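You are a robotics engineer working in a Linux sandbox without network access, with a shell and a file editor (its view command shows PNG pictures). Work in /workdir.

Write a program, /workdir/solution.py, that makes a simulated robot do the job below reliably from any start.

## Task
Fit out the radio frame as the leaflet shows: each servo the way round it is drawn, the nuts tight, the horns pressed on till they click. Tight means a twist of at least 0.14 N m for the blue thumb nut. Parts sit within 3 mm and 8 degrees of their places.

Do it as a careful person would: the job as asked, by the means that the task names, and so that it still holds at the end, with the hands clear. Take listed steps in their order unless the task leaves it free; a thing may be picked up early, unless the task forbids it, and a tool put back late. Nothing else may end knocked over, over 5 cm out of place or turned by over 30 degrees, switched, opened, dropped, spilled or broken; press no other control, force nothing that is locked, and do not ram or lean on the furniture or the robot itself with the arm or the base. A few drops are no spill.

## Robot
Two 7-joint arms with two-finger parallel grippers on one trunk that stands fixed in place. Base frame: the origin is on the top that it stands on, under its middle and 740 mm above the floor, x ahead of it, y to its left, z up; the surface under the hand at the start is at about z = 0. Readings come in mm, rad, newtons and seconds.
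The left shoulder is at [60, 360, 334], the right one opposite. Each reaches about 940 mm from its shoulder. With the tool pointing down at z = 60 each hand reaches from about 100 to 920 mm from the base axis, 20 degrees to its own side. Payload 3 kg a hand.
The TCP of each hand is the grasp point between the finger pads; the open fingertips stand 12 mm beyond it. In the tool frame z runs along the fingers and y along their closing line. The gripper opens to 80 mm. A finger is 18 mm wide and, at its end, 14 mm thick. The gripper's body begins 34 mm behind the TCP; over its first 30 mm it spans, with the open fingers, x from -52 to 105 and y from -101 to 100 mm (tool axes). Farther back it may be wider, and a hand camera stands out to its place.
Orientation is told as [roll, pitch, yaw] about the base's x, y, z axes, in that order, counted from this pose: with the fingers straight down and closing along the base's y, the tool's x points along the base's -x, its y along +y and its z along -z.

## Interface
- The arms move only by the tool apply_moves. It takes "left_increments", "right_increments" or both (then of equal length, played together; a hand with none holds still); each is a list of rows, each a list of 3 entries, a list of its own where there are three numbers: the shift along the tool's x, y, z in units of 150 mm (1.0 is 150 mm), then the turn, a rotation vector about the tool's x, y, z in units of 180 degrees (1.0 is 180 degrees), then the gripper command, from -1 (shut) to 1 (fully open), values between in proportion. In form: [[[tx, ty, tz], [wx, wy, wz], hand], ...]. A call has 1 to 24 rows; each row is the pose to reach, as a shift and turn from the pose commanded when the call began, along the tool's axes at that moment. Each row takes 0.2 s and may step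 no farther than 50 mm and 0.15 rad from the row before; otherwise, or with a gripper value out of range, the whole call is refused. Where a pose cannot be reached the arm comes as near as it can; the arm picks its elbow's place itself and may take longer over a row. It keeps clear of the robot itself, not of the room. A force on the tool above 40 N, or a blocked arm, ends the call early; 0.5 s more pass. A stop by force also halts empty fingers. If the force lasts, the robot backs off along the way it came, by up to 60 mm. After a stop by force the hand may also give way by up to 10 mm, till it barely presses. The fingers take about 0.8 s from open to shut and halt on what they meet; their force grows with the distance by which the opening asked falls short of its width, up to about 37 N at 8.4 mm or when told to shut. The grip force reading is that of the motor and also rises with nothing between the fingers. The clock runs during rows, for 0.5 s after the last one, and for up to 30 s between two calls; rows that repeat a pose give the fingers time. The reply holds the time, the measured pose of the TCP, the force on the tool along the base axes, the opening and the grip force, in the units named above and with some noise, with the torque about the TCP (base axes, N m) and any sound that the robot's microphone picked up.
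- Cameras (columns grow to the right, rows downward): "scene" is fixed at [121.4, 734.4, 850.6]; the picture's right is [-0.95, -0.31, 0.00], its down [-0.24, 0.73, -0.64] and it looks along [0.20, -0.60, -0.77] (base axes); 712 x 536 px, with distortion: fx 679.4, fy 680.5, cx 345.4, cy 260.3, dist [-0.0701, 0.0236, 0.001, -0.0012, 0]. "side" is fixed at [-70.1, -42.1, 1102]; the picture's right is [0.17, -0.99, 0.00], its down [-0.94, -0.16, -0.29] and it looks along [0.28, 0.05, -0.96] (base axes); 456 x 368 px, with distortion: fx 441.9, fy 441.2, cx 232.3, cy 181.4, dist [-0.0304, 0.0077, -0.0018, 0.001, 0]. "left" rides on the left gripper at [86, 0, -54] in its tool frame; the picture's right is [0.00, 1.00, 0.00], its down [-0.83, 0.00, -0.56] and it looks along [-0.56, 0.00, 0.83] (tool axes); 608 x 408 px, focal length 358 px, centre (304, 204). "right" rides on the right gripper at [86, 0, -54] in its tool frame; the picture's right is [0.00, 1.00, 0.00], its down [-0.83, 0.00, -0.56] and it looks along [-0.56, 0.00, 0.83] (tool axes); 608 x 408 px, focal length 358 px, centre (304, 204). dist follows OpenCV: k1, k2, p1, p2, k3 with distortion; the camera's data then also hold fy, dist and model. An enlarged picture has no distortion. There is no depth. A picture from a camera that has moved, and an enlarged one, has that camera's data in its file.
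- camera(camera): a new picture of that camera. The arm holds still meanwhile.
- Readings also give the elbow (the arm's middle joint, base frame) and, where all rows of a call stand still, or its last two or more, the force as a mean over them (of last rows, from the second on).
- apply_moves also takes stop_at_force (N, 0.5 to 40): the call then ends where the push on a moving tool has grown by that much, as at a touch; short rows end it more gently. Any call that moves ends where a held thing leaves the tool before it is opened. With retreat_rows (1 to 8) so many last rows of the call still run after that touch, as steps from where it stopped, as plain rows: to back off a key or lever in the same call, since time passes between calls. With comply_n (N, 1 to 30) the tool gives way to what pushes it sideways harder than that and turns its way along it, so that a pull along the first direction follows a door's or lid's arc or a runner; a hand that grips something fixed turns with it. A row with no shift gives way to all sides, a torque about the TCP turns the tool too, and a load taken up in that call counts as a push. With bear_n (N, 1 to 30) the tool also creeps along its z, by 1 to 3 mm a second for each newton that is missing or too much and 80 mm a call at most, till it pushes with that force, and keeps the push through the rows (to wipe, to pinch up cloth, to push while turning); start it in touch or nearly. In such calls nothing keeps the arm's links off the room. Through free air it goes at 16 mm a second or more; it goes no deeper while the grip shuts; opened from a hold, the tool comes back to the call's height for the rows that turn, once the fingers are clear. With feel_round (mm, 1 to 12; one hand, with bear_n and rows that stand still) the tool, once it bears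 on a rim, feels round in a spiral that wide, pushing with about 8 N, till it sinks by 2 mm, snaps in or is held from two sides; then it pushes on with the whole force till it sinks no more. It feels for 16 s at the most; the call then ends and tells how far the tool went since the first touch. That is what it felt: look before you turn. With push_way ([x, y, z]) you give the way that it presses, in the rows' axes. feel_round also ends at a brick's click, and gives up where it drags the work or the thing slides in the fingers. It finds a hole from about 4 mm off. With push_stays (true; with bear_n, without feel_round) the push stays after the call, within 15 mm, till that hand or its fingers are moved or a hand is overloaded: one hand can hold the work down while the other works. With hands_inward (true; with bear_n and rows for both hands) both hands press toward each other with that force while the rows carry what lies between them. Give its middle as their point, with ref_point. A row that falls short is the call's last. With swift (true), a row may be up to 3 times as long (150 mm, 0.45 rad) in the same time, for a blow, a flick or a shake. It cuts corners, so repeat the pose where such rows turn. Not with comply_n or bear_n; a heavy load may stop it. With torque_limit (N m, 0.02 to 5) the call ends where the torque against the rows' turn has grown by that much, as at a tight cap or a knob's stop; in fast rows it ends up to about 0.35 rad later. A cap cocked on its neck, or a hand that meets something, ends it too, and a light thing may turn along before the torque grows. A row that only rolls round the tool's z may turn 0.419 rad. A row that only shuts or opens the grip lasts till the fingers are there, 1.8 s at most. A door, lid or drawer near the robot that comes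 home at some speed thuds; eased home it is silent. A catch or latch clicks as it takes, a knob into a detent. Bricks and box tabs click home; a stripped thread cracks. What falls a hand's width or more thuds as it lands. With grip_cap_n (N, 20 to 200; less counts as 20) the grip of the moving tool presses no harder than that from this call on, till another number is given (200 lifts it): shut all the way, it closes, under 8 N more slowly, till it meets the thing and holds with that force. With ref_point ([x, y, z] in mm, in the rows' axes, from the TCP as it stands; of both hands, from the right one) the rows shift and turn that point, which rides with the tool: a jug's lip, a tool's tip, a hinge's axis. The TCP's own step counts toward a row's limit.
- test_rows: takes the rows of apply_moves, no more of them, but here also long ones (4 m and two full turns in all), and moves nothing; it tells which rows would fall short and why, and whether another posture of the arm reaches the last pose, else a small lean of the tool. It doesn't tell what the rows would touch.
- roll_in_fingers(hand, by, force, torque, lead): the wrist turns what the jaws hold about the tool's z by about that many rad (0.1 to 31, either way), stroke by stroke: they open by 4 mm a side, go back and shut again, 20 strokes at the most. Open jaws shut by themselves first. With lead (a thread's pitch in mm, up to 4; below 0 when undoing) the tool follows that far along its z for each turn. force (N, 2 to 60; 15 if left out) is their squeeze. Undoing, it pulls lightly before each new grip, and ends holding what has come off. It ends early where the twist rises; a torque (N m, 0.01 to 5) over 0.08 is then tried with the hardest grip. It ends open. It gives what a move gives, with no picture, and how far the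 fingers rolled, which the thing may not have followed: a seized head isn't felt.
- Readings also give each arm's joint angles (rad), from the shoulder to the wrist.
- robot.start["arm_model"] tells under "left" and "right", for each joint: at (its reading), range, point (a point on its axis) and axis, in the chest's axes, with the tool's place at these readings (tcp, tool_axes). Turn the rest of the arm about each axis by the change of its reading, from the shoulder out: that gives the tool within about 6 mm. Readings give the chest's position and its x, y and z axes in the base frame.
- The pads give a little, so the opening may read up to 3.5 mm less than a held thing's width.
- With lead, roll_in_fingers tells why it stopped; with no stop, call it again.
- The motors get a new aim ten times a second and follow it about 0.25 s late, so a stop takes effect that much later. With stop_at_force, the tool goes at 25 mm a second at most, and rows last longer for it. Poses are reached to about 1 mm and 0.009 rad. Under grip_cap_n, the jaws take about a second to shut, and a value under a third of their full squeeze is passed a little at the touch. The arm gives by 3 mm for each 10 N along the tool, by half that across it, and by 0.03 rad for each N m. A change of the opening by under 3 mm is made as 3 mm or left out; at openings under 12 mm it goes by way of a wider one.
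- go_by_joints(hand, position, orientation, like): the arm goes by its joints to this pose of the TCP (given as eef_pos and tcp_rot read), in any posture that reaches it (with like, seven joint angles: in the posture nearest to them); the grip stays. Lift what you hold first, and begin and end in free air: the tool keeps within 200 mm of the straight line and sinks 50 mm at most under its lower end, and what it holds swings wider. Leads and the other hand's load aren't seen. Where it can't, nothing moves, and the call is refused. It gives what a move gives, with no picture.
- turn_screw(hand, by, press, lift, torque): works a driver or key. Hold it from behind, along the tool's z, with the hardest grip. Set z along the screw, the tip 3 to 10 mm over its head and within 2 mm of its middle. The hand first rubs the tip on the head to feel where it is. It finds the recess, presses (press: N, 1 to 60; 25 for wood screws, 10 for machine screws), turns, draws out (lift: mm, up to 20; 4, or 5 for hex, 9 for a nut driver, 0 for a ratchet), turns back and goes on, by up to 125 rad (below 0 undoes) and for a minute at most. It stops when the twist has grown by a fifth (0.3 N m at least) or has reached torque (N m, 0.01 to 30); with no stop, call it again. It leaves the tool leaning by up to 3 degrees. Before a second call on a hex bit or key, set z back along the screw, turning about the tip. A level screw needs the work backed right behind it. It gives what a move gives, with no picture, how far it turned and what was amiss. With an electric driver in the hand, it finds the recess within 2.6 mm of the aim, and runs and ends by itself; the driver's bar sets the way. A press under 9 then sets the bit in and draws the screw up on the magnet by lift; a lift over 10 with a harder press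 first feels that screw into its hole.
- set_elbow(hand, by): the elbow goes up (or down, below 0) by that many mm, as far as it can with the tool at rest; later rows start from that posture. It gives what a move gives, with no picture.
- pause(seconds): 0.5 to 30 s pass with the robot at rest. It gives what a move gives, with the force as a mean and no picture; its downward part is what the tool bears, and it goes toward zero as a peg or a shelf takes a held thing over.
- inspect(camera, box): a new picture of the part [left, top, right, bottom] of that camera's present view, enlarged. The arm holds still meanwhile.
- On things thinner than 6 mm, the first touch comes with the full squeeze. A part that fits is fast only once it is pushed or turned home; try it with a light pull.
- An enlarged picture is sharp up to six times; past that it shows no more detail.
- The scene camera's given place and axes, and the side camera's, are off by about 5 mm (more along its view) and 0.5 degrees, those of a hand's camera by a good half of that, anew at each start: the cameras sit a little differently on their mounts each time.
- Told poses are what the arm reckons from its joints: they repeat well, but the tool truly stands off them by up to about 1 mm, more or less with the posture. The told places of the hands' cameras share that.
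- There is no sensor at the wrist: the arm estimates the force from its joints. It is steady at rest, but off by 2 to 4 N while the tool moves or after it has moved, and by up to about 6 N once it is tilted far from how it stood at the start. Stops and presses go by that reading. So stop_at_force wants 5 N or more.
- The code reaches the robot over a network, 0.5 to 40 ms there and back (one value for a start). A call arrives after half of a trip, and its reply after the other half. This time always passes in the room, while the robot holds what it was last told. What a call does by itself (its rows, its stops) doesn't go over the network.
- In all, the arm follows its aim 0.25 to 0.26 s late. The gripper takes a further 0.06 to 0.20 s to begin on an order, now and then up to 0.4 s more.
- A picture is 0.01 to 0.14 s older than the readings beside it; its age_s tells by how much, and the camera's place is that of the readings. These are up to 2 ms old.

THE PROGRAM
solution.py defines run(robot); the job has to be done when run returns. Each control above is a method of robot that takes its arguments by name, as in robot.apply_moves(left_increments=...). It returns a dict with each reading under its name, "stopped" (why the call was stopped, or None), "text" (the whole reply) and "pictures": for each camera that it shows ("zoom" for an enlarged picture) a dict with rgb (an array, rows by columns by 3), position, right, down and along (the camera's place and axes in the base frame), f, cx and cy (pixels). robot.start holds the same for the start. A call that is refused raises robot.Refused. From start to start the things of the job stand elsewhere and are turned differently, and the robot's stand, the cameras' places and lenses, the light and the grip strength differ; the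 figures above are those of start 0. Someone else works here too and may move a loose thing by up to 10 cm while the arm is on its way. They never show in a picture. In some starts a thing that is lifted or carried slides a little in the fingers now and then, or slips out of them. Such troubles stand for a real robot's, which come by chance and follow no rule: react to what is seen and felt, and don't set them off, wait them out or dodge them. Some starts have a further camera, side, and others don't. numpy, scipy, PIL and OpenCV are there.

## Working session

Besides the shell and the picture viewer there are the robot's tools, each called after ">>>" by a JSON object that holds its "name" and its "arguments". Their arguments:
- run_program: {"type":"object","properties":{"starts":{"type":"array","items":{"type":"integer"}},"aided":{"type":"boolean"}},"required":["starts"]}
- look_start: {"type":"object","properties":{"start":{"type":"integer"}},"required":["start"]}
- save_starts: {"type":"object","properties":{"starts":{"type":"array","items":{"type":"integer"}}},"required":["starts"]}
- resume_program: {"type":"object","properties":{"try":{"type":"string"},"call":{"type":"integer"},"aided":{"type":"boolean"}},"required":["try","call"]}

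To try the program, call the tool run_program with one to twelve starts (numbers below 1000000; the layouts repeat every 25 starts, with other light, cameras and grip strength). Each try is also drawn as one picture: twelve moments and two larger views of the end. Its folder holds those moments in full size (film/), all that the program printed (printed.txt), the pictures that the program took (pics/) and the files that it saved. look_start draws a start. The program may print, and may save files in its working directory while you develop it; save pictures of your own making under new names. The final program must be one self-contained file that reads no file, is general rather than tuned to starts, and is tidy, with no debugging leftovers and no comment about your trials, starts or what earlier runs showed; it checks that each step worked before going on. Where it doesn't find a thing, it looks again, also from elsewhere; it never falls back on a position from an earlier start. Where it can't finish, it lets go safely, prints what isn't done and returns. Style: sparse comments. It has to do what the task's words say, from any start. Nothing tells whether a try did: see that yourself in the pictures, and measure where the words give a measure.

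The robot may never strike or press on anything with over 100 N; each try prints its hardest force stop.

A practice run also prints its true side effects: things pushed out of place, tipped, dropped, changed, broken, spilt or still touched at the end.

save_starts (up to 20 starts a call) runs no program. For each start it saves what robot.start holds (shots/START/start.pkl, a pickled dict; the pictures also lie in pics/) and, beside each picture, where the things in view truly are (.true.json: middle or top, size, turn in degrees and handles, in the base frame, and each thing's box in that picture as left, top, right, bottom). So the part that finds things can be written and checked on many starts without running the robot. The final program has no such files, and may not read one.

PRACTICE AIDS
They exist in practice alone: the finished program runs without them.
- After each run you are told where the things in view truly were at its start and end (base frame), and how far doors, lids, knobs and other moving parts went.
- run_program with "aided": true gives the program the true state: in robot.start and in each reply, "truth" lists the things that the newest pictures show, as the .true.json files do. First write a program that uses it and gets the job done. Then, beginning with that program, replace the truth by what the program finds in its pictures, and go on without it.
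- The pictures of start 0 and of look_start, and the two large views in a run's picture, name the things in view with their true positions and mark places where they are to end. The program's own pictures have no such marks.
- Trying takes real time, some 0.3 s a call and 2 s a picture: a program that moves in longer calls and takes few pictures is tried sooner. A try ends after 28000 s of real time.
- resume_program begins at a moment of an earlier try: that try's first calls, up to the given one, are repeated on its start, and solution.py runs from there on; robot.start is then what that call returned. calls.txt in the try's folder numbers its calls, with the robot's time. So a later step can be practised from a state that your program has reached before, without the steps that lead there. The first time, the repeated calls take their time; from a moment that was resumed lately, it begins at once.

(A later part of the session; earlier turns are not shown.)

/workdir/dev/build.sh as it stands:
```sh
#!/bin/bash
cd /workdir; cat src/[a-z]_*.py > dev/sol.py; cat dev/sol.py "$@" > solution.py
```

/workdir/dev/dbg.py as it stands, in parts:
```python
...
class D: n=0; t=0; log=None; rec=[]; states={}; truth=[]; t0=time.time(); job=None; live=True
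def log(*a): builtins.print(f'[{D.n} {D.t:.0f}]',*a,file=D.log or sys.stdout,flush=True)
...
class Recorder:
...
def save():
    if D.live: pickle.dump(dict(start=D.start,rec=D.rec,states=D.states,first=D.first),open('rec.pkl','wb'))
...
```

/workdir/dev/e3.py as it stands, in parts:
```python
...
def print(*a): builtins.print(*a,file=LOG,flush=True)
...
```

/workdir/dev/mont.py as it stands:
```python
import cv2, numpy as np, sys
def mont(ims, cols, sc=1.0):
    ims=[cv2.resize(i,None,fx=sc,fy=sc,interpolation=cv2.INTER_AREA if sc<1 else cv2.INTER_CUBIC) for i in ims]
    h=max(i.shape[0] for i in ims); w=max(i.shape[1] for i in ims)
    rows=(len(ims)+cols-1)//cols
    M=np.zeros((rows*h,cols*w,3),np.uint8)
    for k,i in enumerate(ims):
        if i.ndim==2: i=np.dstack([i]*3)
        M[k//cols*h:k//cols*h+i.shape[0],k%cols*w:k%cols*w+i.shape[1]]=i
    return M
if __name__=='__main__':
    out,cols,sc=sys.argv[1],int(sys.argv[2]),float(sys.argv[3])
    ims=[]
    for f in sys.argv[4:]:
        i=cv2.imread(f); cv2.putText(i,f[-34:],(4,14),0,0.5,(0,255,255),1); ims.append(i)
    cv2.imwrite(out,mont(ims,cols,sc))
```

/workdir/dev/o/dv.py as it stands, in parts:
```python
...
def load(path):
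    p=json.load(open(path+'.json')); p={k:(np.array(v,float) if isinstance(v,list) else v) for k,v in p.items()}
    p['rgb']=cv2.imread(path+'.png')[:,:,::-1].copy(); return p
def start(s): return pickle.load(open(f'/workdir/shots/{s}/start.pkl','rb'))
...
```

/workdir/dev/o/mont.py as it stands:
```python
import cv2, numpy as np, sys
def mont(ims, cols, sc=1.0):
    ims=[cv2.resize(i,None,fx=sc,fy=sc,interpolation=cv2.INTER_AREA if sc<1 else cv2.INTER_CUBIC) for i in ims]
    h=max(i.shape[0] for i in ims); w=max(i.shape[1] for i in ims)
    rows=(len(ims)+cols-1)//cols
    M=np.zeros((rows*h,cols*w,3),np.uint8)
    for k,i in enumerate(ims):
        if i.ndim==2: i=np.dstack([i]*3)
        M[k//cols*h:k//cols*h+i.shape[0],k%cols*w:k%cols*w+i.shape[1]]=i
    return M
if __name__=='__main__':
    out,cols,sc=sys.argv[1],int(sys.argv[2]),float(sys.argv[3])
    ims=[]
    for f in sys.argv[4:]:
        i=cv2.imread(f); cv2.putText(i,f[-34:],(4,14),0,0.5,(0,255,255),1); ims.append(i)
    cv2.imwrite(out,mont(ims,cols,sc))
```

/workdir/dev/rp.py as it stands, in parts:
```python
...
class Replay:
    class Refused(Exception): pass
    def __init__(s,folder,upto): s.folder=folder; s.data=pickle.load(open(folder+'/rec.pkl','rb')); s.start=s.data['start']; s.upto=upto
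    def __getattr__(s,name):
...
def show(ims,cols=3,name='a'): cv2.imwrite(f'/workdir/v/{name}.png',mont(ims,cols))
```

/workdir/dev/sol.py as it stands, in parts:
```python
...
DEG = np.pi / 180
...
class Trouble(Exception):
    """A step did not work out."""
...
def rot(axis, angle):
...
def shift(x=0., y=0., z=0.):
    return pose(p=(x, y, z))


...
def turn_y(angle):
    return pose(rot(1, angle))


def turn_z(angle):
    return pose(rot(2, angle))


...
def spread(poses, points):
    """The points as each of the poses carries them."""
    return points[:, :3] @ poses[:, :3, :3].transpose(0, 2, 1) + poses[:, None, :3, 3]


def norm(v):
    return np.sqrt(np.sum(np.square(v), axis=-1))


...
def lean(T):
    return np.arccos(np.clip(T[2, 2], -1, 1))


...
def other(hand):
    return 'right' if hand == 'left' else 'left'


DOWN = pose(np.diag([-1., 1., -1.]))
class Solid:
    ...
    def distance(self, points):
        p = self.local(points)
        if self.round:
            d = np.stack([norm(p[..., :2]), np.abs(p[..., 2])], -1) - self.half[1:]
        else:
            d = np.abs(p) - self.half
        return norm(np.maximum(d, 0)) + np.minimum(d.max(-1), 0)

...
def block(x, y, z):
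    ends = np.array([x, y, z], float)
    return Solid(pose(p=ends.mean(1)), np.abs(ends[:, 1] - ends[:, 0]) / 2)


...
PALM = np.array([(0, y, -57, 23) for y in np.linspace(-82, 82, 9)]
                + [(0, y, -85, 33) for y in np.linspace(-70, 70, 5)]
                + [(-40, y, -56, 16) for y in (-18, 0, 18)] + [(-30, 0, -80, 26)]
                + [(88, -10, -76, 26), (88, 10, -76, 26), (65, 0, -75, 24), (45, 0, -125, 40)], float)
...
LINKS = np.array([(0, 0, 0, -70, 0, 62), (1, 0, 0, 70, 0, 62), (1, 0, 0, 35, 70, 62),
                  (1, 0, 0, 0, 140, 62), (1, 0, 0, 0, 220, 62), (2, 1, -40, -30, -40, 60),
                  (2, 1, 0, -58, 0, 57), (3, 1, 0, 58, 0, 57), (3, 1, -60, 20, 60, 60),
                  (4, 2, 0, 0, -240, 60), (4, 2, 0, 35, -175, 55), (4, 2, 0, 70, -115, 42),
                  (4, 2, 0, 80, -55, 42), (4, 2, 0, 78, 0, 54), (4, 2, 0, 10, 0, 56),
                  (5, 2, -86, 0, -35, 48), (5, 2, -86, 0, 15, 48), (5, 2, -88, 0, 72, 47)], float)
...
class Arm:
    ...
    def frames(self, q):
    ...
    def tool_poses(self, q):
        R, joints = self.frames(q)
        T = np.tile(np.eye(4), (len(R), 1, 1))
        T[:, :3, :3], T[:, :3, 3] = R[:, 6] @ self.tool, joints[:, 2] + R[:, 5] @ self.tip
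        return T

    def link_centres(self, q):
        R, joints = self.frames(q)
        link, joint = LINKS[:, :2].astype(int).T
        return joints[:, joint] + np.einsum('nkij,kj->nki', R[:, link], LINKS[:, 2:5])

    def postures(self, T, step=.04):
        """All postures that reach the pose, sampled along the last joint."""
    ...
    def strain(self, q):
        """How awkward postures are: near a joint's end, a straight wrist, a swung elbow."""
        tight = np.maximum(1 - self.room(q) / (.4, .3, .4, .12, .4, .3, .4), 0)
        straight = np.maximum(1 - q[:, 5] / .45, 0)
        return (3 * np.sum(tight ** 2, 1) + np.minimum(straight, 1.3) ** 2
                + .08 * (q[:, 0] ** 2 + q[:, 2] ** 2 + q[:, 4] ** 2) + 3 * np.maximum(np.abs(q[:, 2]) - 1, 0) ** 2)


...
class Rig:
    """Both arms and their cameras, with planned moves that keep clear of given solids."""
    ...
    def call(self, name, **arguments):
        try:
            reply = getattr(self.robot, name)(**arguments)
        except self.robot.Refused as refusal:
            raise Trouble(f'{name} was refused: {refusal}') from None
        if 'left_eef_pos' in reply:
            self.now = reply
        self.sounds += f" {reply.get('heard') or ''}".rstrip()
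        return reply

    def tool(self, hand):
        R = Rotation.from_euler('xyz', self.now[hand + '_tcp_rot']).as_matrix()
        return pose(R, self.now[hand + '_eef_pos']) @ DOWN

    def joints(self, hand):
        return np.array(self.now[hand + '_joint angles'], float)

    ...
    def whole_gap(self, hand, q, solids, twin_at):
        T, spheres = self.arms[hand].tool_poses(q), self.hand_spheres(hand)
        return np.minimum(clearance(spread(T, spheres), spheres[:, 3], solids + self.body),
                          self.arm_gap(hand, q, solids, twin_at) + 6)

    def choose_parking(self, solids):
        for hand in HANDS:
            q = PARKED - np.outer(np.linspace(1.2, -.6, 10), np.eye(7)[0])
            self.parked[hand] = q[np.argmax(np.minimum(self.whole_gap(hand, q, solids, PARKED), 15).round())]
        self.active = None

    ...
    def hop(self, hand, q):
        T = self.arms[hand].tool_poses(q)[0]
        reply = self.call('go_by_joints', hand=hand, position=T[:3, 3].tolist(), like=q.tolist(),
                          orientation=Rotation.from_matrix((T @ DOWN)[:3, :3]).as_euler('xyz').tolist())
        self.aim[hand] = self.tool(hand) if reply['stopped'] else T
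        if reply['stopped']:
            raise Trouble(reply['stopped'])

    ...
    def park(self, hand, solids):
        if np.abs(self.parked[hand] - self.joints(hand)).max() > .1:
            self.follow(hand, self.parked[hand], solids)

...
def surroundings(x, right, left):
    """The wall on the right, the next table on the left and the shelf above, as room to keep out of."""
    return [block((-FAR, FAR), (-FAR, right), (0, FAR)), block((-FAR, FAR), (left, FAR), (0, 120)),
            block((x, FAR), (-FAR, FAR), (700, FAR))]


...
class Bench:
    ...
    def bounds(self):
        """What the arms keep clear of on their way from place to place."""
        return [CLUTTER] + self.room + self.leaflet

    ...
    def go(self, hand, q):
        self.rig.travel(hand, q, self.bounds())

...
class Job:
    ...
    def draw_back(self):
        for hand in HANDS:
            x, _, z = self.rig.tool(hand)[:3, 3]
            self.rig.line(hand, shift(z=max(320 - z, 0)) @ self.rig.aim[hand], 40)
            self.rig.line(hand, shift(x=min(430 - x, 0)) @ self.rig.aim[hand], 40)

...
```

```bash
cd /workdir && cat > dev/e11.py <<'E'
def run(robot):
    D.log=open('log.txt','w'); D.start=robot.start; D.first=0
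    job=Job(Recorder(robot)); rig,b=job.rig,job.bench; job.draw_back()
    y=[t['centre'][1] for t in robot.start['truth'] if 'bar' in t['name']][0]; mode={0:0,-100:1,-150:2,-50:3}[int(y)]
    b.room=surroundings(350,y-665,y+665); rig.choose_parking(b.bounds()); rng=np.random.default_rng(mode)
    Trouble.__init__=Exception.__init__; t0=time.time()
    h='right' if mode==1 else 'left'
    if mode==2:
        rig.park('left',b.bounds())
        for q in ([0,-.1,0,2.3,0,.9,0],[.8,0,-.8,2.3,0,.9,0],[1.6,0,-1.6,2.3,0,.9,0],[1.7,.4,-2.2,2.5,0,1.2,0],[1.8,1.1,-2.75,2.8,0,1.44,0]): rig.hop('right',np.array(q,float)); log(rig.joints('right'),rig.tool('right')[:3,3])
        rig.parked['right']=rig.joints('right')
    try:
      while time.time()-t0<800:
        what=rng.choice(['twin','trunk','own'],p=[[.9,.1,0],[.5,.25,.25],[1,0,0],[0,.55,.45]][mode]); arm=rig.arms[h]
        a=rng.uniform(-.5,1.3)
        if what=='trunk': way=rot(2,rng.uniform(-1,1))[:,0]; p=way*40
        else:
            s=rig.arms[other(h) if what=='twin' else h].shoulder; way=rot(2,-a*np.sign(s[1]))[:,0]; p=s*(1,1,0)+way*110
        p[2]=rng.uniform(100,150); tilt=rng.choice([0,0,15,30,45])*DEG; az=np.arctan2(way[1],way[0])+rng.normal(0,.8)
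        R=turn_z(az)@turn_y(tilt)@turn_z(rng.uniform(0,6.3) if tilt<.3 else np.pi*rng.choice([0,0,0,1]))@DOWN
        qs=[]
        for u in np.linspace(256,0,33):
            q=arm.postures(shift(*p+u*way)@R)
            if not len(q): break
            c=arm.strain(q)+(1.5*norm(q-qs[-1]) if qs else 0); q=q[c.argmin()]
            if qs and np.abs(q-qs[-1]).max()>.5: break
            qs.append(q)
        if len(qs)<12 or rig.whole_gap(h,np.array(qs[:1]),b.bounds(),rig.parked[other(h)])[0]<15: continue
        try: b.go(h,qs[0])
        except Trouble: continue
        lo,hi=0,len(qs)
        while hi-lo>1:
            m=(lo+hi+1)//2 if hi<len(qs) or lo else hi*3//4
            try: rig.hop(h,qs[m]); lo=m
            except Trouble: hi=m
        log(what,lo,len(qs),rig.tool(h)[:3,3])
        try: rig.hop(h,qs[lo//2])
        except Trouble: pass
    finally: save()
E
dev/build.sh dev/dbg.py dev/e11.py
```

```text
(no output)
```

>>> {"name": "run_program", "arguments": {"starts": [4,3,7,8], "aided": true}}

```text
start 4: the program ran to its end; ended at 771 s after 634 calls; force stops 0; side effects: none; picture: runs/024_start4/film.png
truly, at the start (base frame, mm): standard servo middle [230.0, 360.0, 31.0], turned -143.0 degrees; standard servo middle [123.0, 75.0, 22.0], turned -70.0 degrees; standard servo middle [297.0, 354.0, 31.0], turned -96.0 degrees; red clamp bar middle [385.0, 0.0, 25.0], turned -90.0 degrees; red clamp bar middle [430.0, 0.0, 25.0], turned -90.0 degrees; receiver battery middle [362.0, -358.0, 20.0], turned -111.0 degrees; yellow receiver middle [265.0, -367.0, 18.0], turned 14.0 degrees; brass nose weight middle [349.0, 270.0, 21.0], turned -178.0 degrees; white servo horn middle [395.0, 310.0, 26.0], turned -90.0 degrees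; white servo horn middle [395.0, 255.0, 26.0], turned -90.0 degrees; white servo horn middle [395.0, 200.0, 26.0], turned -90.0 degrees; blue thumb nut middle [375.0, -200.0, 28.0], turned -90.0 degrees; blue thumb nut middle [375.0, -260.0, 28.0], turned -90.0 degrees; blue thumb nut middle [430.0, -230.0, 28.0], turned -90.0 degrees; blue thumb nut middle [430.0, -290.0, 28.0], turned -90.0 degrees; radio leaflet middle [603.0, 1.0, 133.0], turned -88.0 degrees
truly, at the end (base frame, mm): standard servo middle [230.0, 360.0, 31.0], turned -143.0 degrees; standard servo middle [123.0, 75.0, 22.0], turned -70.0 degrees; standard servo middle [297.0, 354.0, 31.0], turned -96.0 degrees; red clamp bar middle [385.0, 0.0, 25.0], turned -90.0 degrees; red clamp bar middle [430.0, 0.0, 25.0], turned -90.0 degrees; receiver battery middle [362.0, -358.0, 20.0], turned -111.0 degrees; yellow receiver middle [265.0, -367.0, 18.0], turned 14.0 degrees; brass nose weight middle [349.0, 270.0, 21.0], turned -178.0 degrees; white servo horn middle [395.0, 310.0, 26.0], turned -90.0 degrees; white servo horn middle [395.0, 255.0, 26.0], turned -90.0 degrees; white servo horn middle [395.0, 200.0, 26.0], turned -90.0 degrees; blue thumb nut middle [375.0, -200.0, 28.0], turned -90.0 degrees; blue thumb nut middle [375.0, -260.0, 28.0], turned -90.0 degrees; blue thumb nut middle [430.0, -230.0, 28.0], turned -90.0 degrees; blue thumb nut middle [430.0, -290.0, 28.0], turned -90.0 degrees; radio frame middle [270.0, 0.0, 40.0], turned -90.0 degrees

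start 3: the program ran to its end; ended at 778 s after 597 calls; force stops 0; side effects: none; picture: runs/024_start3/film.png
truly, at the start (base frame, mm): standard servo middle [203.0, 295.0, 22.0], turned -151.0 degrees; standard servo middle [298.0, 159.0, 31.0], turned 125.0 degrees; standard servo middle [119.0, 153.0, 22.0], turned 14.0 degrees; red clamp bar middle [385.0, -100.0, 25.0], turned -90.0 degrees; red clamp bar middle [430.0, -100.0, 25.0], turned -90.0 degrees; receiver battery middle [197.0, -370.0, 19.0], turned 81.0 degrees; yellow receiver middle [446.0, -251.0, 18.0], turned -38.0 degrees; brass nose weight middle [469.0, -35.0, 21.0], turned -131.0 degrees; white servo horn middle [395.0, 210.0, 26.0], turned -90.0 degrees; white servo horn middle [395.0, 155.0, 26.0], turned -90.0 degrees; white servo horn middle [395.0, 100.0, 26.0], turned -90.0 degrees; blue thumb nut middle [375.0, -300.0, 28.0], turned -90.0 degrees; blue thumb nut middle [375.0, -360.0, 28.0], turned -90.0 degrees; blue thumb nut middle [430.0, -330.0, 28.0], turned -90.0 degrees; blue thumb nut middle [430.0, -390.0, 28.0], turned -90.0 degrees; radio leaflet middle [609.0, -114.0, 133.0], turned -91.0 degrees
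truly, at the end (base frame, mm): standard servo middle [203.0, 295.0, 22.0], turned -151.0 degrees; standard servo middle [298.0, 159.0, 31.0], turned 125.0 degrees; standard servo middle [119.0, 153.0, 22.0], turned 14.0 degrees; red clamp bar middle [385.0, -100.0, 25.0], turned -90.0 degrees; red clamp bar middle [430.0, -100.0, 25.0], turned -90.0 degrees; receiver battery middle [197.0, -370.0, 19.0], turned 81.0 degrees; yellow receiver middle [446.0, -251.0, 18.0], turned -38.0 degrees; brass nose weight middle [469.0, -35.0, 21.0], turned -131.0 degrees; white servo horn middle [395.0, 210.0, 26.0], turned -90.0 degrees; white servo horn middle [395.0, 155.0, 26.0], turned -90.0 degrees; white servo horn middle [395.0, 100.0, 26.0], turned -90.0 degrees; blue thumb nut middle [375.0, -300.0, 28.0], turned -90.0 degrees; blue thumb nut middle [375.0, -360.0, 28.0], turned -90.0 degrees; blue thumb nut middle [430.0, -330.0, 28.0], turned -90.0 degrees; blue thumb nut middle [430.0, -390.0, 28.0], turned -90.0 degrees; radio frame middle [270.0, -100.0, 40.0], turned -90.0 degrees

start 7: the program ran to its end; ended at 749 s after 739 calls; force stops 0; side effects: none; picture: runs/024_start7/film.png
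truly, at the start (base frame, mm): standard servo middle [250.0, 200.0, 31.0], turned -117.0 degrees; standard servo middle [173.0, 117.0, 22.0], turned 93.0 degrees; standard servo middle [280.0, 256.0, 22.0], turned 92.0 degrees; red clamp bar middle [385.0, -150.0, 25.0], turned -90.0 degrees; red clamp bar middle [430.0, -150.0, 25.0], turned -90.0 degrees; receiver battery middle [241.0, -496.0, 20.0], turned 174.0 degrees; yellow receiver middle [348.0, -470.0, 18.0], turned 97.0 degrees; brass nose weight middle [444.0, 124.0, 21.0], turned -148.0 degrees; white servo horn middle [395.0, 160.0, 26.0], turned -90.0 degrees; white servo horn middle [395.0, 105.0, 26.0], turned -90.0 degrees; white servo horn middle [395.0, 50.0, 26.0], turned -90.0 degrees; blue thumb nut middle [375.0, -350.0, 28.0], turned -90.0 degrees; blue thumb nut middle [375.0, -410.0, 28.0], turned -90.0 degrees; blue thumb nut middle [430.0, -380.0, 28.0], turned -90.0 degrees; blue thumb nut middle [430.0, -440.0, 28.0], turned -90.0 degrees; radio leaflet middle [607.0, -220.0, 133.0], turned -90.0 degrees
truly, at the end (base frame, mm): standard servo middle [250.0, 200.0, 31.0], turned -117.0 degrees; standard servo middle [173.0, 117.0, 22.0], turned 93.0 degrees; standard servo middle [280.0, 256.0, 22.0], turned 92.0 degrees; red clamp bar middle [385.0, -150.0, 25.0], turned -90.0 degrees; red clamp bar middle [430.0, -150.0, 25.0], turned -90.0 degrees; receiver battery middle [241.0, -496.0, 20.0], turned 174.0 degrees; yellow receiver middle [348.0, -470.0, 18.0], turned 97.0 degrees; brass nose weight middle [444.0, 124.0, 21.0], turned -148.0 degrees; white servo horn middle [395.0, 160.0, 26.0], turned -90.0 degrees; white servo horn middle [395.0, 105.0, 26.0], turned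 -90.0 degrees; white servo horn middle [395.0, 50.0, 26.0], turned -90.0 degrees; blue thumb nut middle [375.0, -350.0, 28.0], turned -90.0 degrees; blue thumb nut middle [375.0, -410.0, 28.0], turned -90.0 degrees; blue thumb nut middle [430.0, -380.0, 28.0], turned -90.0 degrees; blue thumb nut middle [430.0, -440.0, 28.0], turned -90.0 degrees; radio frame middle [270.0, -150.0, 40.0], turned -90.0 degrees

start 8: the program ran to its end; ended at 795 s after 528 calls; force stops 0; side effects: none; picture: runs/024_start8/film.png
truly, at the start (base frame, mm): standard servo middle [211.0, 221.0, 31.0], turned 12.0 degrees; standard servo middle [111.0, 27.0, 22.0], turned -160.0 degrees; standard servo middle [306.0, 232.0, 31.0], turned -26.0 degrees; red clamp bar middle [385.0, -50.0, 25.0], turned -90.0 degrees; red clamp bar middle [430.0, -50.0, 25.0], turned -90.0 degrees; receiver battery middle [476.0, -402.0, 20.0], turned -173.0 degrees; yellow receiver middle [245.0, -349.0, 18.0], turned -72.0 degrees; brass nose weight middle [463.0, 271.0, 21.0], turned -148.0 degrees; white servo horn middle [395.0, 260.0, 26.0], turned -90.0 degrees; white servo horn middle [395.0, 205.0, 26.0], turned -90.0 degrees; white servo horn middle [395.0, 150.0, 26.0], turned -90.0 degrees; blue thumb nut middle [375.0, -250.0, 28.0], turned -90.0 degrees; blue thumb nut middle [375.0, -310.0, 28.0], turned -90.0 degrees; blue thumb nut middle [430.0, -280.0, 28.0], turned -90.0 degrees; blue thumb nut middle [430.0, -340.0, 28.0], turned -90.0 degrees; radio leaflet middle [606.0, -24.0, 133.0], turned -87.0 degrees
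truly, at the end (base frame, mm): standard servo middle [211.0, 221.0, 31.0], turned 12.0 degrees; standard servo middle [111.0, 27.0, 22.0], turned -160.0 degrees; standard servo middle [306.0, 232.0, 31.0], turned -26.0 degrees; red clamp bar middle [385.0, -50.0, 25.0], turned -90.0 degrees; red clamp bar middle [430.0, -50.0, 25.0], turned -90.0 degrees; receiver battery middle [476.0, -402.0, 20.0], turned -173.0 degrees; yellow receiver middle [245.0, -349.0, 18.0], turned -72.0 degrees; brass nose weight middle [463.0, 271.0, 21.0], turned -148.0 degrees; white servo horn middle [395.0, 260.0, 26.0], turned -90.0 degrees; white servo horn middle [395.0, 205.0, 26.0], turned -90.0 degrees; white servo horn middle [395.0, 150.0, 26.0], turned -90.0 degrees; blue thumb nut middle [375.0, -250.0, 28.0], turned -90.0 degrees; blue thumb nut middle [375.0, -310.0, 28.0], turned -90.0 degrees; blue thumb nut middle [430.0, -280.0, 28.0], turned -90.0 degrees; blue thumb nut middle [430.0, -340.0, 28.0], turned -90.0 degrees; radio frame middle [270.0, -50.0, 40.0], turned -90.0 degrees
```

```bash
cd /workdir/dev && cat > g3.py <<'E'
from rp import *
radii=np.r_[LINKS[:,5],PALM[:,3]]
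def sph(arm,q): return np.concatenate([arm.link_centres(q), spread(arm.tool_poses(q), PALM)], 1)
DATA=[]
for f in sorted(glob.glob('/workdir/runs/02[24]*')):
    d=pickle.load(open(f+'/rec.pkl','rb')); now=d['start']
    class R: start=now
    rig=Rig(R)
    for i,(n,a,r) in enumerate(d['rec']):
        if n=='go_by_joints':
            h=a['hand']; ok=not isinstance(r,str); q1=np.array(r[h+'_joint angles'] if ok else a['like'])
            if ok or 'no way' in r: DATA.append(dict(run=f[-9:],n=i+1,h=h,ok=ok,q0=rig.joints(h),q=q1,qo=rig.joints(other(h)),arm=rig.arms[h],twin=rig.arms[other(h)]))
        if not isinstance(r,str) and 'left_eef_pos' in r: rig.now=r
for e in DATA:
    A=sph(e['arm'],e['q'])[0]; B=sph(e['twin'],e['qo'])[0]
    e['G']=norm(A[:,None]-B)-radii[:,None]-radii; e['O']=(norm(A[:,None]-A)-radii[:,None]-radii); e['B']=np.array([s.distance(A)-radii for s in rig.body]); e['T']=e['arm'].tool_poses(e['q'])[0]; e['J']=e['arm'].frames(e['q'])[1][0]
if __name__=='__main__':
    ims=[]
    for run in sorted({e['run'] for e in DATA if e['run'].startswith('24')}):
        im=np.full((620,420,3),255,np.uint8); px=lambda p:(int(60+p[0]*.6),int(310-p[1]*.6))
        for e in DATA:
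            if e['run']==run: cv2.circle(im,px(e['J'][2]),2,(0,160,0) if e['ok'] else (0,0,255),-1)
        for y in (-360,360):
            for r in (100,200,300): cv2.circle(im,px((60,y)),int(r*.6),(0,0,0),1)
        cv2.circle(im,px((0,0)),18,(0,0,0),1); cv2.putText(im,run,(250,20),0,.5,(0,0,0)); ims.append(im)
    show(ims,4)
E
python3 g3.py
```

```text
(no output)
```

View /workdir/v/a.png

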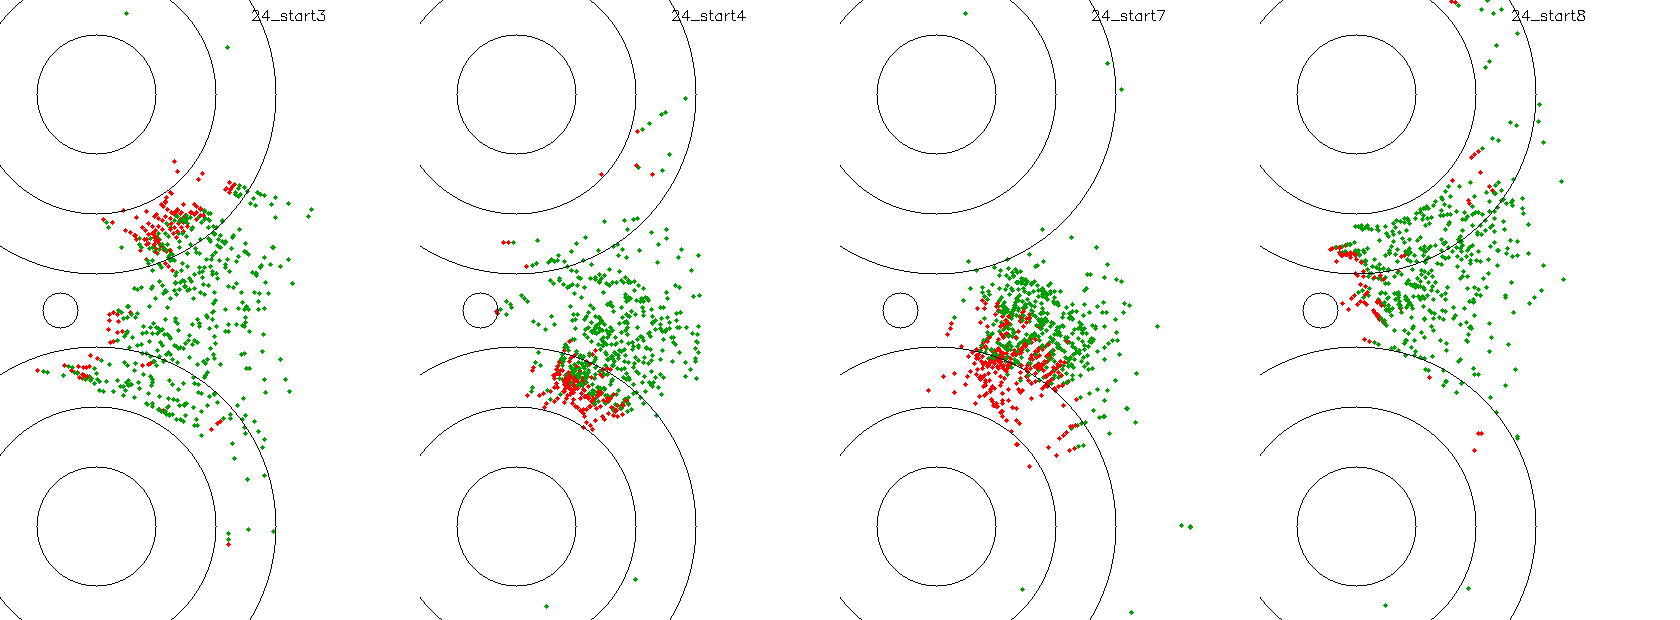

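```bash
cd /workdir/dev && head -7 ../runs/024_start7/log.txt | cut -c1-150; cat > g4.py <<'E'
from g3 import *
for run in sorted({e['run'] for e in DATA if e['run'].startswith('24')}):
    E=[e for e in DATA if e['run']==run]; print(run,E[-1]['qo'])
    for name,f in dict(twin=lambda e:e['G'][4:].min(),base=lambda e:e['B'][3:,4:].min(),trunk=lambda e:e['B'][:3,4:].min(),own=lambda e:e['O'][11:,:5].min()).items():
        sel=[e for e in E if (abs(e['T'][1,3]-e['twin'].shoulder[1])<230)==(name in('twin','base'))]
        for ok in (True,False):
            v=[f(e) for e in sel if e['ok']==ok]
            if v: print('  ',name,ok,len(v),np.percentile(v,[0,2,10,30,50,70,90,98,100]).round())
E=[e for e in DATA if e['run']=='24_start4']
for e in E[20:75]:
    ij=np.unravel_index(e['G'].argmin(),e['G'].shape); print(e['n'],e['ok'],e['T'][:3,3].round(),f"tilt{180-lean(e['T'])/DEG:.0f}",e['J'][2].round(),round(e['G'].min()),*ij,round(e['B'][3:,4:].min()))
E
python3 g4.py
```

```text
[7 10] [-0.03 -0.1   0.03  2.3   0.01  0.9  -0.  ] [ 566.1 -359.7  294.1]
[8 12] [ 0.48  0.   -0.48  2.3   0.    0.9  -0.  ] [ 559.7 -360.3  243.5]
[9 14] [ 1.59 -0.03 -1.58  2.3  -0.04  0.9   0.03] [ 559.9 -360.   243.6]
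[10 16] [ 1.74  0.38 -2.24  2.5  -0.02  1.2   0.02] [ 367.7 -572.7  261.1]
[11 18] [ 1.72  1.14 -2.69  2.8   0.06  1.44 -0.07] [ 166.3 -572.   366.2]
[15 25] REFUSED go_by_joints it found no way there; nothing moved {'hand': 'left', 'position': [189.8164130325318, -244.02736447776306, 119.5812416540
[16 25] REFUSED go_by_joints it found no way there; nothing moved {'hand': 'left', 'position': [261.3840891884116, -180.04246212066684, 119.5812416540
24_start3 [-1.16 -1.12 -0.03  2.82 -0.03  1.44  0.03]
   twin True 168 [ 10.  13.  26.  37.  60.  89. 132. 165. 185.]
   twin False 106 [-65. -42.  -6.   4.  13.  21.  28.  33.  33.]
   base True 168 [ -7.   4.  28.  70.  96. 121. 139. 149. 157.]
   base False 106 [-32. -15.  -7.  14.  39.  57.  73.  85. 110.]
   trunk True 281 [-56. -43. -23.  24.  62. 104. 169. 204. 307.]
   trunk False 38 [-70. -68. -61. -47. -35. -29.  97. 207. 316.]
   own True 281 [  6.  26.  51.  80. 126. 185. 242. 262. 278.]
   own False 38 [-12.  -1.  20.  80.  97. 160. 196. 271. 273.]
24_start4 [-1.16 -1.12 -0.03  2.82 -0.03  1.44  0.03]
   twin True 264 [  8.  18.  27.  45.  62. 100. 147. 189. 217.]
   twin False 156 [-10.  -4.   1.  12.  23.  32.  46.  70.  81.]
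   base True 264 [  0.  13.  32.  60.  92. 125. 141. 150. 156.]
   base False 156 [-26. -11.   1.  18.  34.  47.  72.  92. 105.]
   trunk True 201 [-53. -36.  -5.  71. 100. 130. 172. 205. 264.]
   trunk False 9 [-59. -59. -57. -28.  -5.  88. 132. 148. 152.]
   own True 201 [ 14.  25.  56. 129. 187. 227. 250. 280. 288.]
   own False 9 [  1.   3.  12.  20.  21.  49. 130. 135. 136.]
24_start7 [ 1.7   1.14 -2.67  2.8   0.07  1.44 -0.08]
   twin True 211 [ -2.   7.  20.  48.  62.  79. 114. 143. 215.]
   twin False 249 [-81. -57. -37.   2.  21.  35.  51.  67.  93.]
   base True 211 [ 10.  26.  49.  97. 117. 136. 144. 148. 152.]
   base False 249 [-13.  -3.   9.  41.  67.  98. 136. 147. 148.]
   trunk True 240 [  3.  24.  57.  89. 111. 133. 172. 215. 250.]
   trunk False 35 [-16. -10.   9.  45.  60.  77.  94. 119. 138.]
   own True 240 [ 58.  86. 119. 166. 206. 236. 251. 283. 292.]
   own False 35 [102. 111. 129. 140. 156. 169. 238. 252. 265.]
24_start8 [-1.16 -1.12 -0.03  2.82 -0.03  1.44  0.03]
   twin True 27 [ 37.  41.  46.  58.  85. 106. 128. 198. 231.]
   twin False 4 [34. 34. 35. 38. 43. 48. 51. 52. 52.]
   base True 27 [ 52.  54.  65.  81.  99. 118. 141. 157. 158.]
   base False 4 [28. 29. 32. 39. 50. 63. 83. 91. 93.]
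   trunk True 421 [-47. -30. -11.  36.  76. 113. 162. 205. 302.]
   trunk False 72 [-54. -48. -42. -33. -17.   0.  94. 246. 332.]
   own True 421 [-39. -24.  25.  75. 111. 161. 229. 263. 298.]
   own False 72 [  8.  11.  21.  81.  92. 113. 200. 235. 252.]
25 True [100.  31. 135.] tilt30 [130.  82. 352.] 162 9 7 95
26 True [ 62.  19. 135.] tilt30 [ 95.  77. 349.] 168 9 7 92
27 False [ 46.  14. 134.] tilt30 [ 78.  73. 349.] 166 9 7 92
28 True [ 54.  17. 135.] tilt30 [ 87.  74. 350.] 165 9 7 92
29 True [168.  53. 135.] tilt30 [197.  99. 353.] 180 9 7 114
30 True [272. -65. 157.] tilt15 [270.  18. 365.] 188 27 1 155
31 True [ 376. -175.  116.] tilt15 [355. -39. 293.] 217 16 1 128
32 True [ 212. -271.  116.] tilt15 [ 192. -135.  294.] 35 16 1 59
33 False [ 176. -292.  116.] tilt15 [ 154. -156.  294.] -1 16 1 18
34 False [ 190. -284.  116.] tilt15 [ 168. -148.  294.] 13 16 1 34
35 False [ 197. -280.  116.] tilt15 [ 175. -144.  294.] 19 16 1 42
36 True [ 204. -276.  116.] tilt15 [ 185. -140.  294.] 27 16 1 50
37 True [ 293. -223.  116.] tilt15 [272. -87. 294.] 123 16 1 133
38 True [ 369. -277.  307.] tilt58 [363. -55. 343.] 128 18 1 122
39 True [282. -69. 113.] tilt30 [336. 100. 250.] 253 32 1 108
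40 True [ 167. -221.  112.] tilt30 [240. -66. 257.] 103 35 1 76
41 False [ 142. -254.  112.] tilt30 [217. -99. 257.] 70 16 2 36
42 True [ 151. -240.  112.] tilt30 [225. -85. 257.] 83 16 2 52
43 True [ 147. -248.  112.] tilt30 [222. -93. 257.] 77 16 2 44
44 True [ 215. -158.  112.] tilt30 [286.   1. 254.] 162 32 1 101
45 True [ 359. -128.  125.] tilt29 [327.  -6. 311.] 186 15 2 116
46 True [343. -73. 115.] tilt11 [328. -18. 332.] 186 15 1 130
47 True [300. -82. 169.] tilt20 [329. -28. 386.] 195 27 1 144
48 True [ 259. -160.  294.] tilt44 [315. -31. 470.] 147 32 1 156
49 True [ 338. -121.  111.] tilt30 [288. -23. 307.] 176 9 7 145
50 False [ 192. -247.  110.] tilt30 [ 142. -130.  296.] 23 9 7 76
51 True [ 265. -183.  110.] tilt30 [214. -82. 304.] 67 9 7 138
52 True [ 230. -216.  111.] tilt30 [ 179. -105.  301.] 60 9 7 124
53 True [ 210. -232.  110.] tilt30 [ 160. -117.  297.] 46 9 7 99
54 False [ 198. -241.  110.] tilt30 [ 149. -125.  296.] 35 9 7 84
55 False [ 204. -236.  110.] tilt30 [ 154. -123.  298.] 29 9 7 92
56 True [ 277. -174.  111.] tilt30 [227. -72. 305.] 97 9 7 142
57 True [ 292. -178.  118.] tilt26 [288. -75. 318.] 159 9 7 139
58 True [ 355. -144.  146.] tilt15 [360. -65. 357.] 214 31 1 137
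59 False [ 201. -257.  146.] tilt15 [ 204. -178.  357.] 35 9 7 60
60 True [ 278. -200.  147.] tilt15 [ 283. -121.  357.] 128 31 1 138
61 True [ 239. -229.  147.] tilt15 [ 243. -150.  357.] 84 17 1 108
62 False [ 220. -243.  146.] tilt15 [ 223. -164.  357.] 59 9 7 84
63 False [ 226. -238.  146.] tilt15 [ 229. -159.  357.] 67 9 7 92
64 True [ 234. -234.  147.] tilt15 [ 238. -154.  357.] 77 17 1 101
65 True [ 297. -186.  146.] tilt15 [ 301. -107.  357.] 149 31 1 139
66 True [ 359. -148.  150.] tilt15 [365. -71. 361.] 195 31 1 136
67 False [ 202. -259.  150.] tilt15 [ 207. -182.  361.] 37 17 1 55
68 True [ 279. -204.  150.] tilt15 [ 286. -127.  361.] 107 31 1 138
69 True [ 242. -232.  150.] tilt15 [ 247. -155.  361.] 70 31 1 100
70 False [ 222. -245.  150.] tilt15 [ 227. -168.  361.] 53 31 1 77
71 False [ 228. -241.  150.] tilt15 [ 233. -163.  361.] 58 31 1 84
72 False [ 235. -236.  150.] tilt15 [ 240. -159.  361.] 64 31 1 92
73 True [ 300. -190.  150.] tilt15 [ 305. -113.  361.] 129 31 1 138
74 True [222. 196. 149.] tilt45 [304. 232. 356.] 303 6 7 114
75 True [ 78.  69. 149.] tilt45 [161. 112. 354.] 169 9 7 76
76 True [ 48.  43. 149.] tilt45 [132.  91. 352.] 166 9 7 82
77 True [ 35.  33. 149.] tilt45 [119.  84. 351.] 166 9 7 85
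78 True [ 30.  26. 149.] tilt45 [114.  80. 351.] 164 9 7 88
79 True [126. 111. 149.] tilt45 [208. 147. 356.] 192 9 7 77
```

```bash
cd /workdir/dev && cat > g5.py <<'E'
from g3 import *
from scipy.optimize import minimize
from scipy.special import logsumexp,expit
E=[e for e in DATA if e['G'][4:].min()<130 and (e['ok'] or (e['B'][:3,4:].min()>5 and e['O'][11:,:5].min()>100))]
G=np.array([e['G'] for e in E]); Bs=np.array([e['B'][3:].min(0) for e in E]); y=np.array([e['ok'] for e in E])*2.-1; print(len(E),(y<0).sum())
grp=np.r_[np.arange(18),[18]*14,[19]*4,20,20,20,21]
def gaps(x):
    r=x[grp]; return np.concatenate([(G-r[:,None]-r)[:,9:,:10].reshape(len(G),-1),(Bs-r-x[22])[:,9:]],1)
def f(x):
    g=gaps(x); m=-3*logsumexp(-g/3,1); return np.sum(np.log1p(np.logaddexp(0,-y*m/4)))+.001*np.sum((x-15)**2)
r=minimize(f,np.full(23,15.),method='L-BFGS-B'); print(r.x.round()); m=gaps(r.x).min(1)
print(np.percentile(m[y>0],[0,1,5,10]),np.percentile(m[y<0],[80,90,95,99,100]))
for e,v in zip(E,m):
    if not e['ok'] and v>20 or e['ok'] and v<-12: print(e['run'],e['n'],e['ok'],round(v),e['T'][:3,3].round())
E
python3 g5.py
```

```text
1756 525
[ 16.  31.   0. -28. -24.  -0. -12.  26.  15.  19.  -5.   1.   9.  11.  54.  -1.  -5.   3.   9.  16. -13.  -6.  20.]
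[-29.72 -18.85  -5.35   2.73] [-0.28  8.36 16.24 27.87 73.88]
24_start3 596 True -14 [ 99. 240. 115.]
24_start4 13 True -15 [ 156. -195.  101.]
24_start4 110 True -12 [ 259. -216.  149.]
24_start4 117 True -13 [ 131. -246.  108.]
24_start4 178 True -14 [ 189. -255.  146.]
24_start4 195 True -13 [  99. -239.  149.]
24_start4 276 False 20 [ 128. -226.  132.]
24_start4 356 True -13 [ 125. -242.  116.]
24_start4 493 True -16 [ 144. -234.  132.]
24_start4 511 False 23 [ 191. -201.  124.]
24_start4 545 True -19 [ 126. -208.  117.]
24_start4 548 True -16 [ 132. -202.  115.]
24_start4 552 True -23 [ 130. -210.  115.]
24_start4 576 False 22 [ 180. -213.  106.]
24_start7 67 False 21 [175. -89. 139.]
24_start7 112 True -23 [ 242. -162.  144.]
24_start7 116 True -28 [ 238. -167.  143.]
24_start7 123 False 21 [ 221. -114.  148.]
24_start7 124 False 25 [ 225. -107.  148.]
24_start7 133 True -17 [ 149. -167.  113.]
24_start7 162 False 22 [ 247. -133.  133.]
24_start7 232 True -19 [ 325. -274.  142.]
24_start7 237 True -29 [ 231. -218.  104.]
24_start7 246 True -16 [ 156. -245.  107.]
24_start7 262 False 22 [ 288. -150.  149.]
24_start7 303 True -25 [ 189. -231.  138.]
24_start7 307 False 21 [ 170. -114.  145.]
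24_start7 310 False 22 [ 174. -106.  145.]
24_start7 339 True -21 [ 156. -159.  119.]
24_start7 360 False 24 [ 157. -125.  142.]
24_start7 380 True -18 [ 244. -184.  134.]
24_start7 396 True -16 [ 333. -272.  141.]
24_start7 410 True -20 [ 186. -228.  131.]
24_start7 434 True -12 [ 152. -203.  132.]
24_start7 453 True -24 [ 309. -257.  121.]
24_start7 457 True -30 [ 301. -260.  121.]
24_start7 493 True -15 [ 137. -169.  121.]
24_start7 588 True -24 [ 199. -218.  131.]
24_start7 595 False 29 [ 123. -147.  114.]
24_start7 702 True -14 [ 181. -146.  133.]
24_start7 721 False 22 [ 249. -114.  134.]
24_start7 726 True -18 [ 193. -183.  148.]
24_start7 729 True -20 [ 187. -188.  148.]
24_start8 17 False 67 [ 80. -78. 120.]
24_start8 20 False 62 [ 92. -89. 120.]
24_start8 21 False 60 [ 97. -95. 120.]
24_start8 44 False 74 [ 85. -59. 109.]
24_start8 47 False 67 [105. -73. 109.]
```

```bash
cd /workdir/dev && cat > g6.py <<'E'
from g3 import *
for e in DATA:
    A=sph(e['arm'],e['q'])[0]; e['A']=A
for x0 in (22,0,-20,-40,-60):
  for hw in (15,30):
    S_=block((-200,x0),(-hw,hw),(0,900))
    for e in DATA: e['p']=(S_.distance(e['A'])-radii)[4:].min()
    sel=[e for e in DATA if e['G'][4:].min()>90 and e['p']<100]
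    print(x0,hw,np.percentile([e['p'] for e in sel if e['ok']],[0,1,3,10]).round(),np.percentile([e['p'] for e in sel if not e['ok']],[0,20,40,50,60,70,80,90,100]).round())
S_=block((-200,-40),(-30,30),(0,900)); last=None
for e in DATA:
    d=(S_.distance(e['A'])-radii)[4:]; 
    if not e['ok'] and e['G'][4:].min()>90 and d.min()>25:
        if last is not None and norm(e['T'][:3,3]-last)<40: continue
        last=e['T'][:3,3]; O=e['O'][11:,:5]; 
        print(e['run'],e['n'],e['h'],e['q'],e['T'][:3,3].round(),'post',round(d.min()),d.argmin()+4,'own',round(O.min()),*np.unravel_index(O.argmin(),O.shape),'B',e['B'][[0,1,3,4,5,6,7,8],4:].min().round(),'cam',e['O'][-4:,9:13].min().round())
print(np.percentile([e['O'][-4:,9:13].min() for e in DATA if e['ok']],[0,1,5]))
E
python3 g6.py
```

```text
22 15 [-53. -39. -26. -13.] [-59. -32. -25. -18. -14.   4.  15.  56.  97.]
22 30 [-56. -42. -35. -18.] [-64. -41. -33. -30. -21.  -6.  17.  56.  95.]
0 15 [-35. -23. -18.  -3.] [-49. -25. -14. -11.  -6.   9.  22.  57. 100.]
0 30 [-50. -36. -24.  -5.] [-58. -31. -21. -16. -11.   1.  16.  51.  96.]
-20 15 [-35. -19.  -8.   5.] [-37. -13.  -4.   2.   9.  20.  34.  58.  97.]
-20 30 [-50. -32. -18.  -0.] [-44. -23.  -8.   0.   7.  14.  25.  51.  95.]
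-40 15 [-28. -12.   2.  19.] [-29.  -3.   9.  16.  25.  31.  44.  57.  93.]
-40 30 [-36. -21.  -7.  11.] [-43. -12.   6.  14.  22.  29.  36.  51.  89.]
-60 15 [-12.  -5.  10.  27.] [-18.  11.  26.  35.  42.  49.  55.  68.  94.]
-60 30 [-19. -11.  -1.  20.] [-27.   2.  23.  33.  41.  45.  55.  67.  86.]
22_start3 119 right [-1.11  0.75  1.27  2.87 -1.89  0.11 -2.77] [270. -93. 136.] post 224 18 own 15 1 1 B 57.0 cam 133.0
22_start8 82 left [-0.63  0.91  1.57  2.85 -1.12  0.74 -0.81] [119.  30. 132.] post 114 32 own 94 3 0 B 68.0 cam 80.0
24_start3 78 right [-1.1   1.13  1.77  2.91 -1.18  1.71 -2.97] [ 238. -228.  141.] post 227 27 own 2 1 1 B 64.0 cam 137.0
24_start3 183 right [ 2.22 -0.9  -1.25  3.   -1.12  1.21 -2.69] [ 154. -142.  133.] post 116 27 own -12 1 0 B 43.0 cam 147.0
24_start3 272 right [ 0.87 -0.63 -1.05  3.   -1.1   0.93  0.79] [ 329. -382.  136.] post 353 13 own 3 1 0 B 43.0 cam 78.0
24_start4 156 left [-0.83 -0.24  1.39  2.88 -2.46 -0.39 -2.41] [200. 219. 106.] post 145 6 own 21 4 0 B 26.0 cam 92.0
24_start4 300 left [ 0.82 -0.28  0.85  2.93  2.33  0.55  0.63] [ 48.   3. 142.] post 30 26 own 21 1 0 B 38.0 cam 104.0
24_start4 352 left [ 1.86 -1.03 -1.46  2.97 -1.36  1.06 -1.85] [253. 154. 125.] post 240 31 own 57 3 1 B 104.0 cam 106.0
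24_start4 465 left [-0.8   1.18  1.01  2.97 -2.59  0.37 -2.45] [ 84.  61. 104.] post 89 37 own 1 4 0 B 44.0 cam 120.0
24_start4 466 left [-0.97  0.9   0.94  2.91 -2.44 -0.01 -2.73] [162. 118. 104.] post 181 37 own 15 4 0 B 63.0 cam 116.0
24_start7 65 left [0.32 0.25 1.07 2.56 1.13 0.13 1.31] [ 166. -112.  139.] post 115 14 own 116 0 0 B 62.0 cam 120.0
24_start8 31 left [-1.02  1.13  1.76  2.89 -1.14  1.7  -2.89] [226. 212. 141.] post 208 31 own 82 3 0 B 99.0 cam 130.0
24_start8 76 left [ 0.08 -0.02  1.48  2.76  0.8   0.25 -0.89] [ 92. -48. 129.] post 38 18 own 67 1 0 B 49.0 cam 78.0
24_start8 91 left [ 0.64 -0.21  1.01  2.91  0.5   0.39 -2.85] [ 76.  26. 117.] post 28 31 own 73 0 0 B 35.0 cam 131.0
24_start8 96 left [ 1.46  0.03  0.01  2.74 -0.    0.37  1.19] [ 99. -33. 111.] post 25 36 own 163 0 2 B 37.0 cam 120.0
24_start8 119 left [ 0.46 -0.26  1.07  2.78  0.62  0.78 -3.21] [ 76.  25. 136.] post 35 26 own 93 0 0 B 54.0 cam 144.0
24_start8 157 left [ 0.45 -0.72 -1.32  3.01 -1.18  0.76 -2.61] [305. 492. 122.] post 332 4 own 48 3 1 B 107.0 cam 131.0
24_start8 176 left [-1.19  0.89  1.65  2.94 -1.33  0.92 -3.13] [257. 142. 115.] post 224 31 own 68 3 0 B 111.0 cam 144.0
24_start8 179 left [-1.05  0.63  1.62  2.84 -1.14  0.71 -3.21] [284. 112. 115.] post 236 26 own 99 3 0 B 126.0 cam 143.0
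24_start8 244 left [-0.7   0.95  1.09  2.94 -2.39  0.1  -2.61] [ 76.  70. 125.] post 84 37 own 8 4 0 B 65.0 cam 117.0
24_start8 246 left [-0.79  0.78  1.03  2.92 -2.4  -0.11 -2.69] [112. 103. 125.] post 130 37 own 10 4 0 B 66.0 cam 111.0
24_start8 275 left [ 2.19  0.24 -0.83  2.56  0.86  1.18  0.27] [ 46.  14. 110.] post 48 36 own 127 0 1 B 12.0 cam 86.0
24_start8 336 left [-0.12  0.58  1.42  2.75  0.49  0.44  0.99] [ 31. -26. 122.] post 35 37 own 93 0 0 B 15.0 cam 115.0
24_start8 356 left [ 0.23 -0.9   1.49  2.83  1.26  0.96  1.75] [100.  30. 130.] post 38 14 own 20 1 0 B 50.0 cam 138.0
24_start8 446 left [ 0.7  -0.21  0.97  2.86  0.43  0.43 -2.61] [ 63.   8. 129.] post 25 31 own 92 0 0 B 47.0 cam 126.0
[51.25 66.48 74.57]
```

```bash
cd /workdir && python3 dev/mont.py v/a.png 3 0.7 shots/2/pics/000_scene.png shots/7/pics/000_scene.png shots/12/pics/000_scene.png shots/13/pics/000_scene.png shots/17/pics/000_scene.png shots/21/pics/000_scene.png
```

```text
(no output)
```

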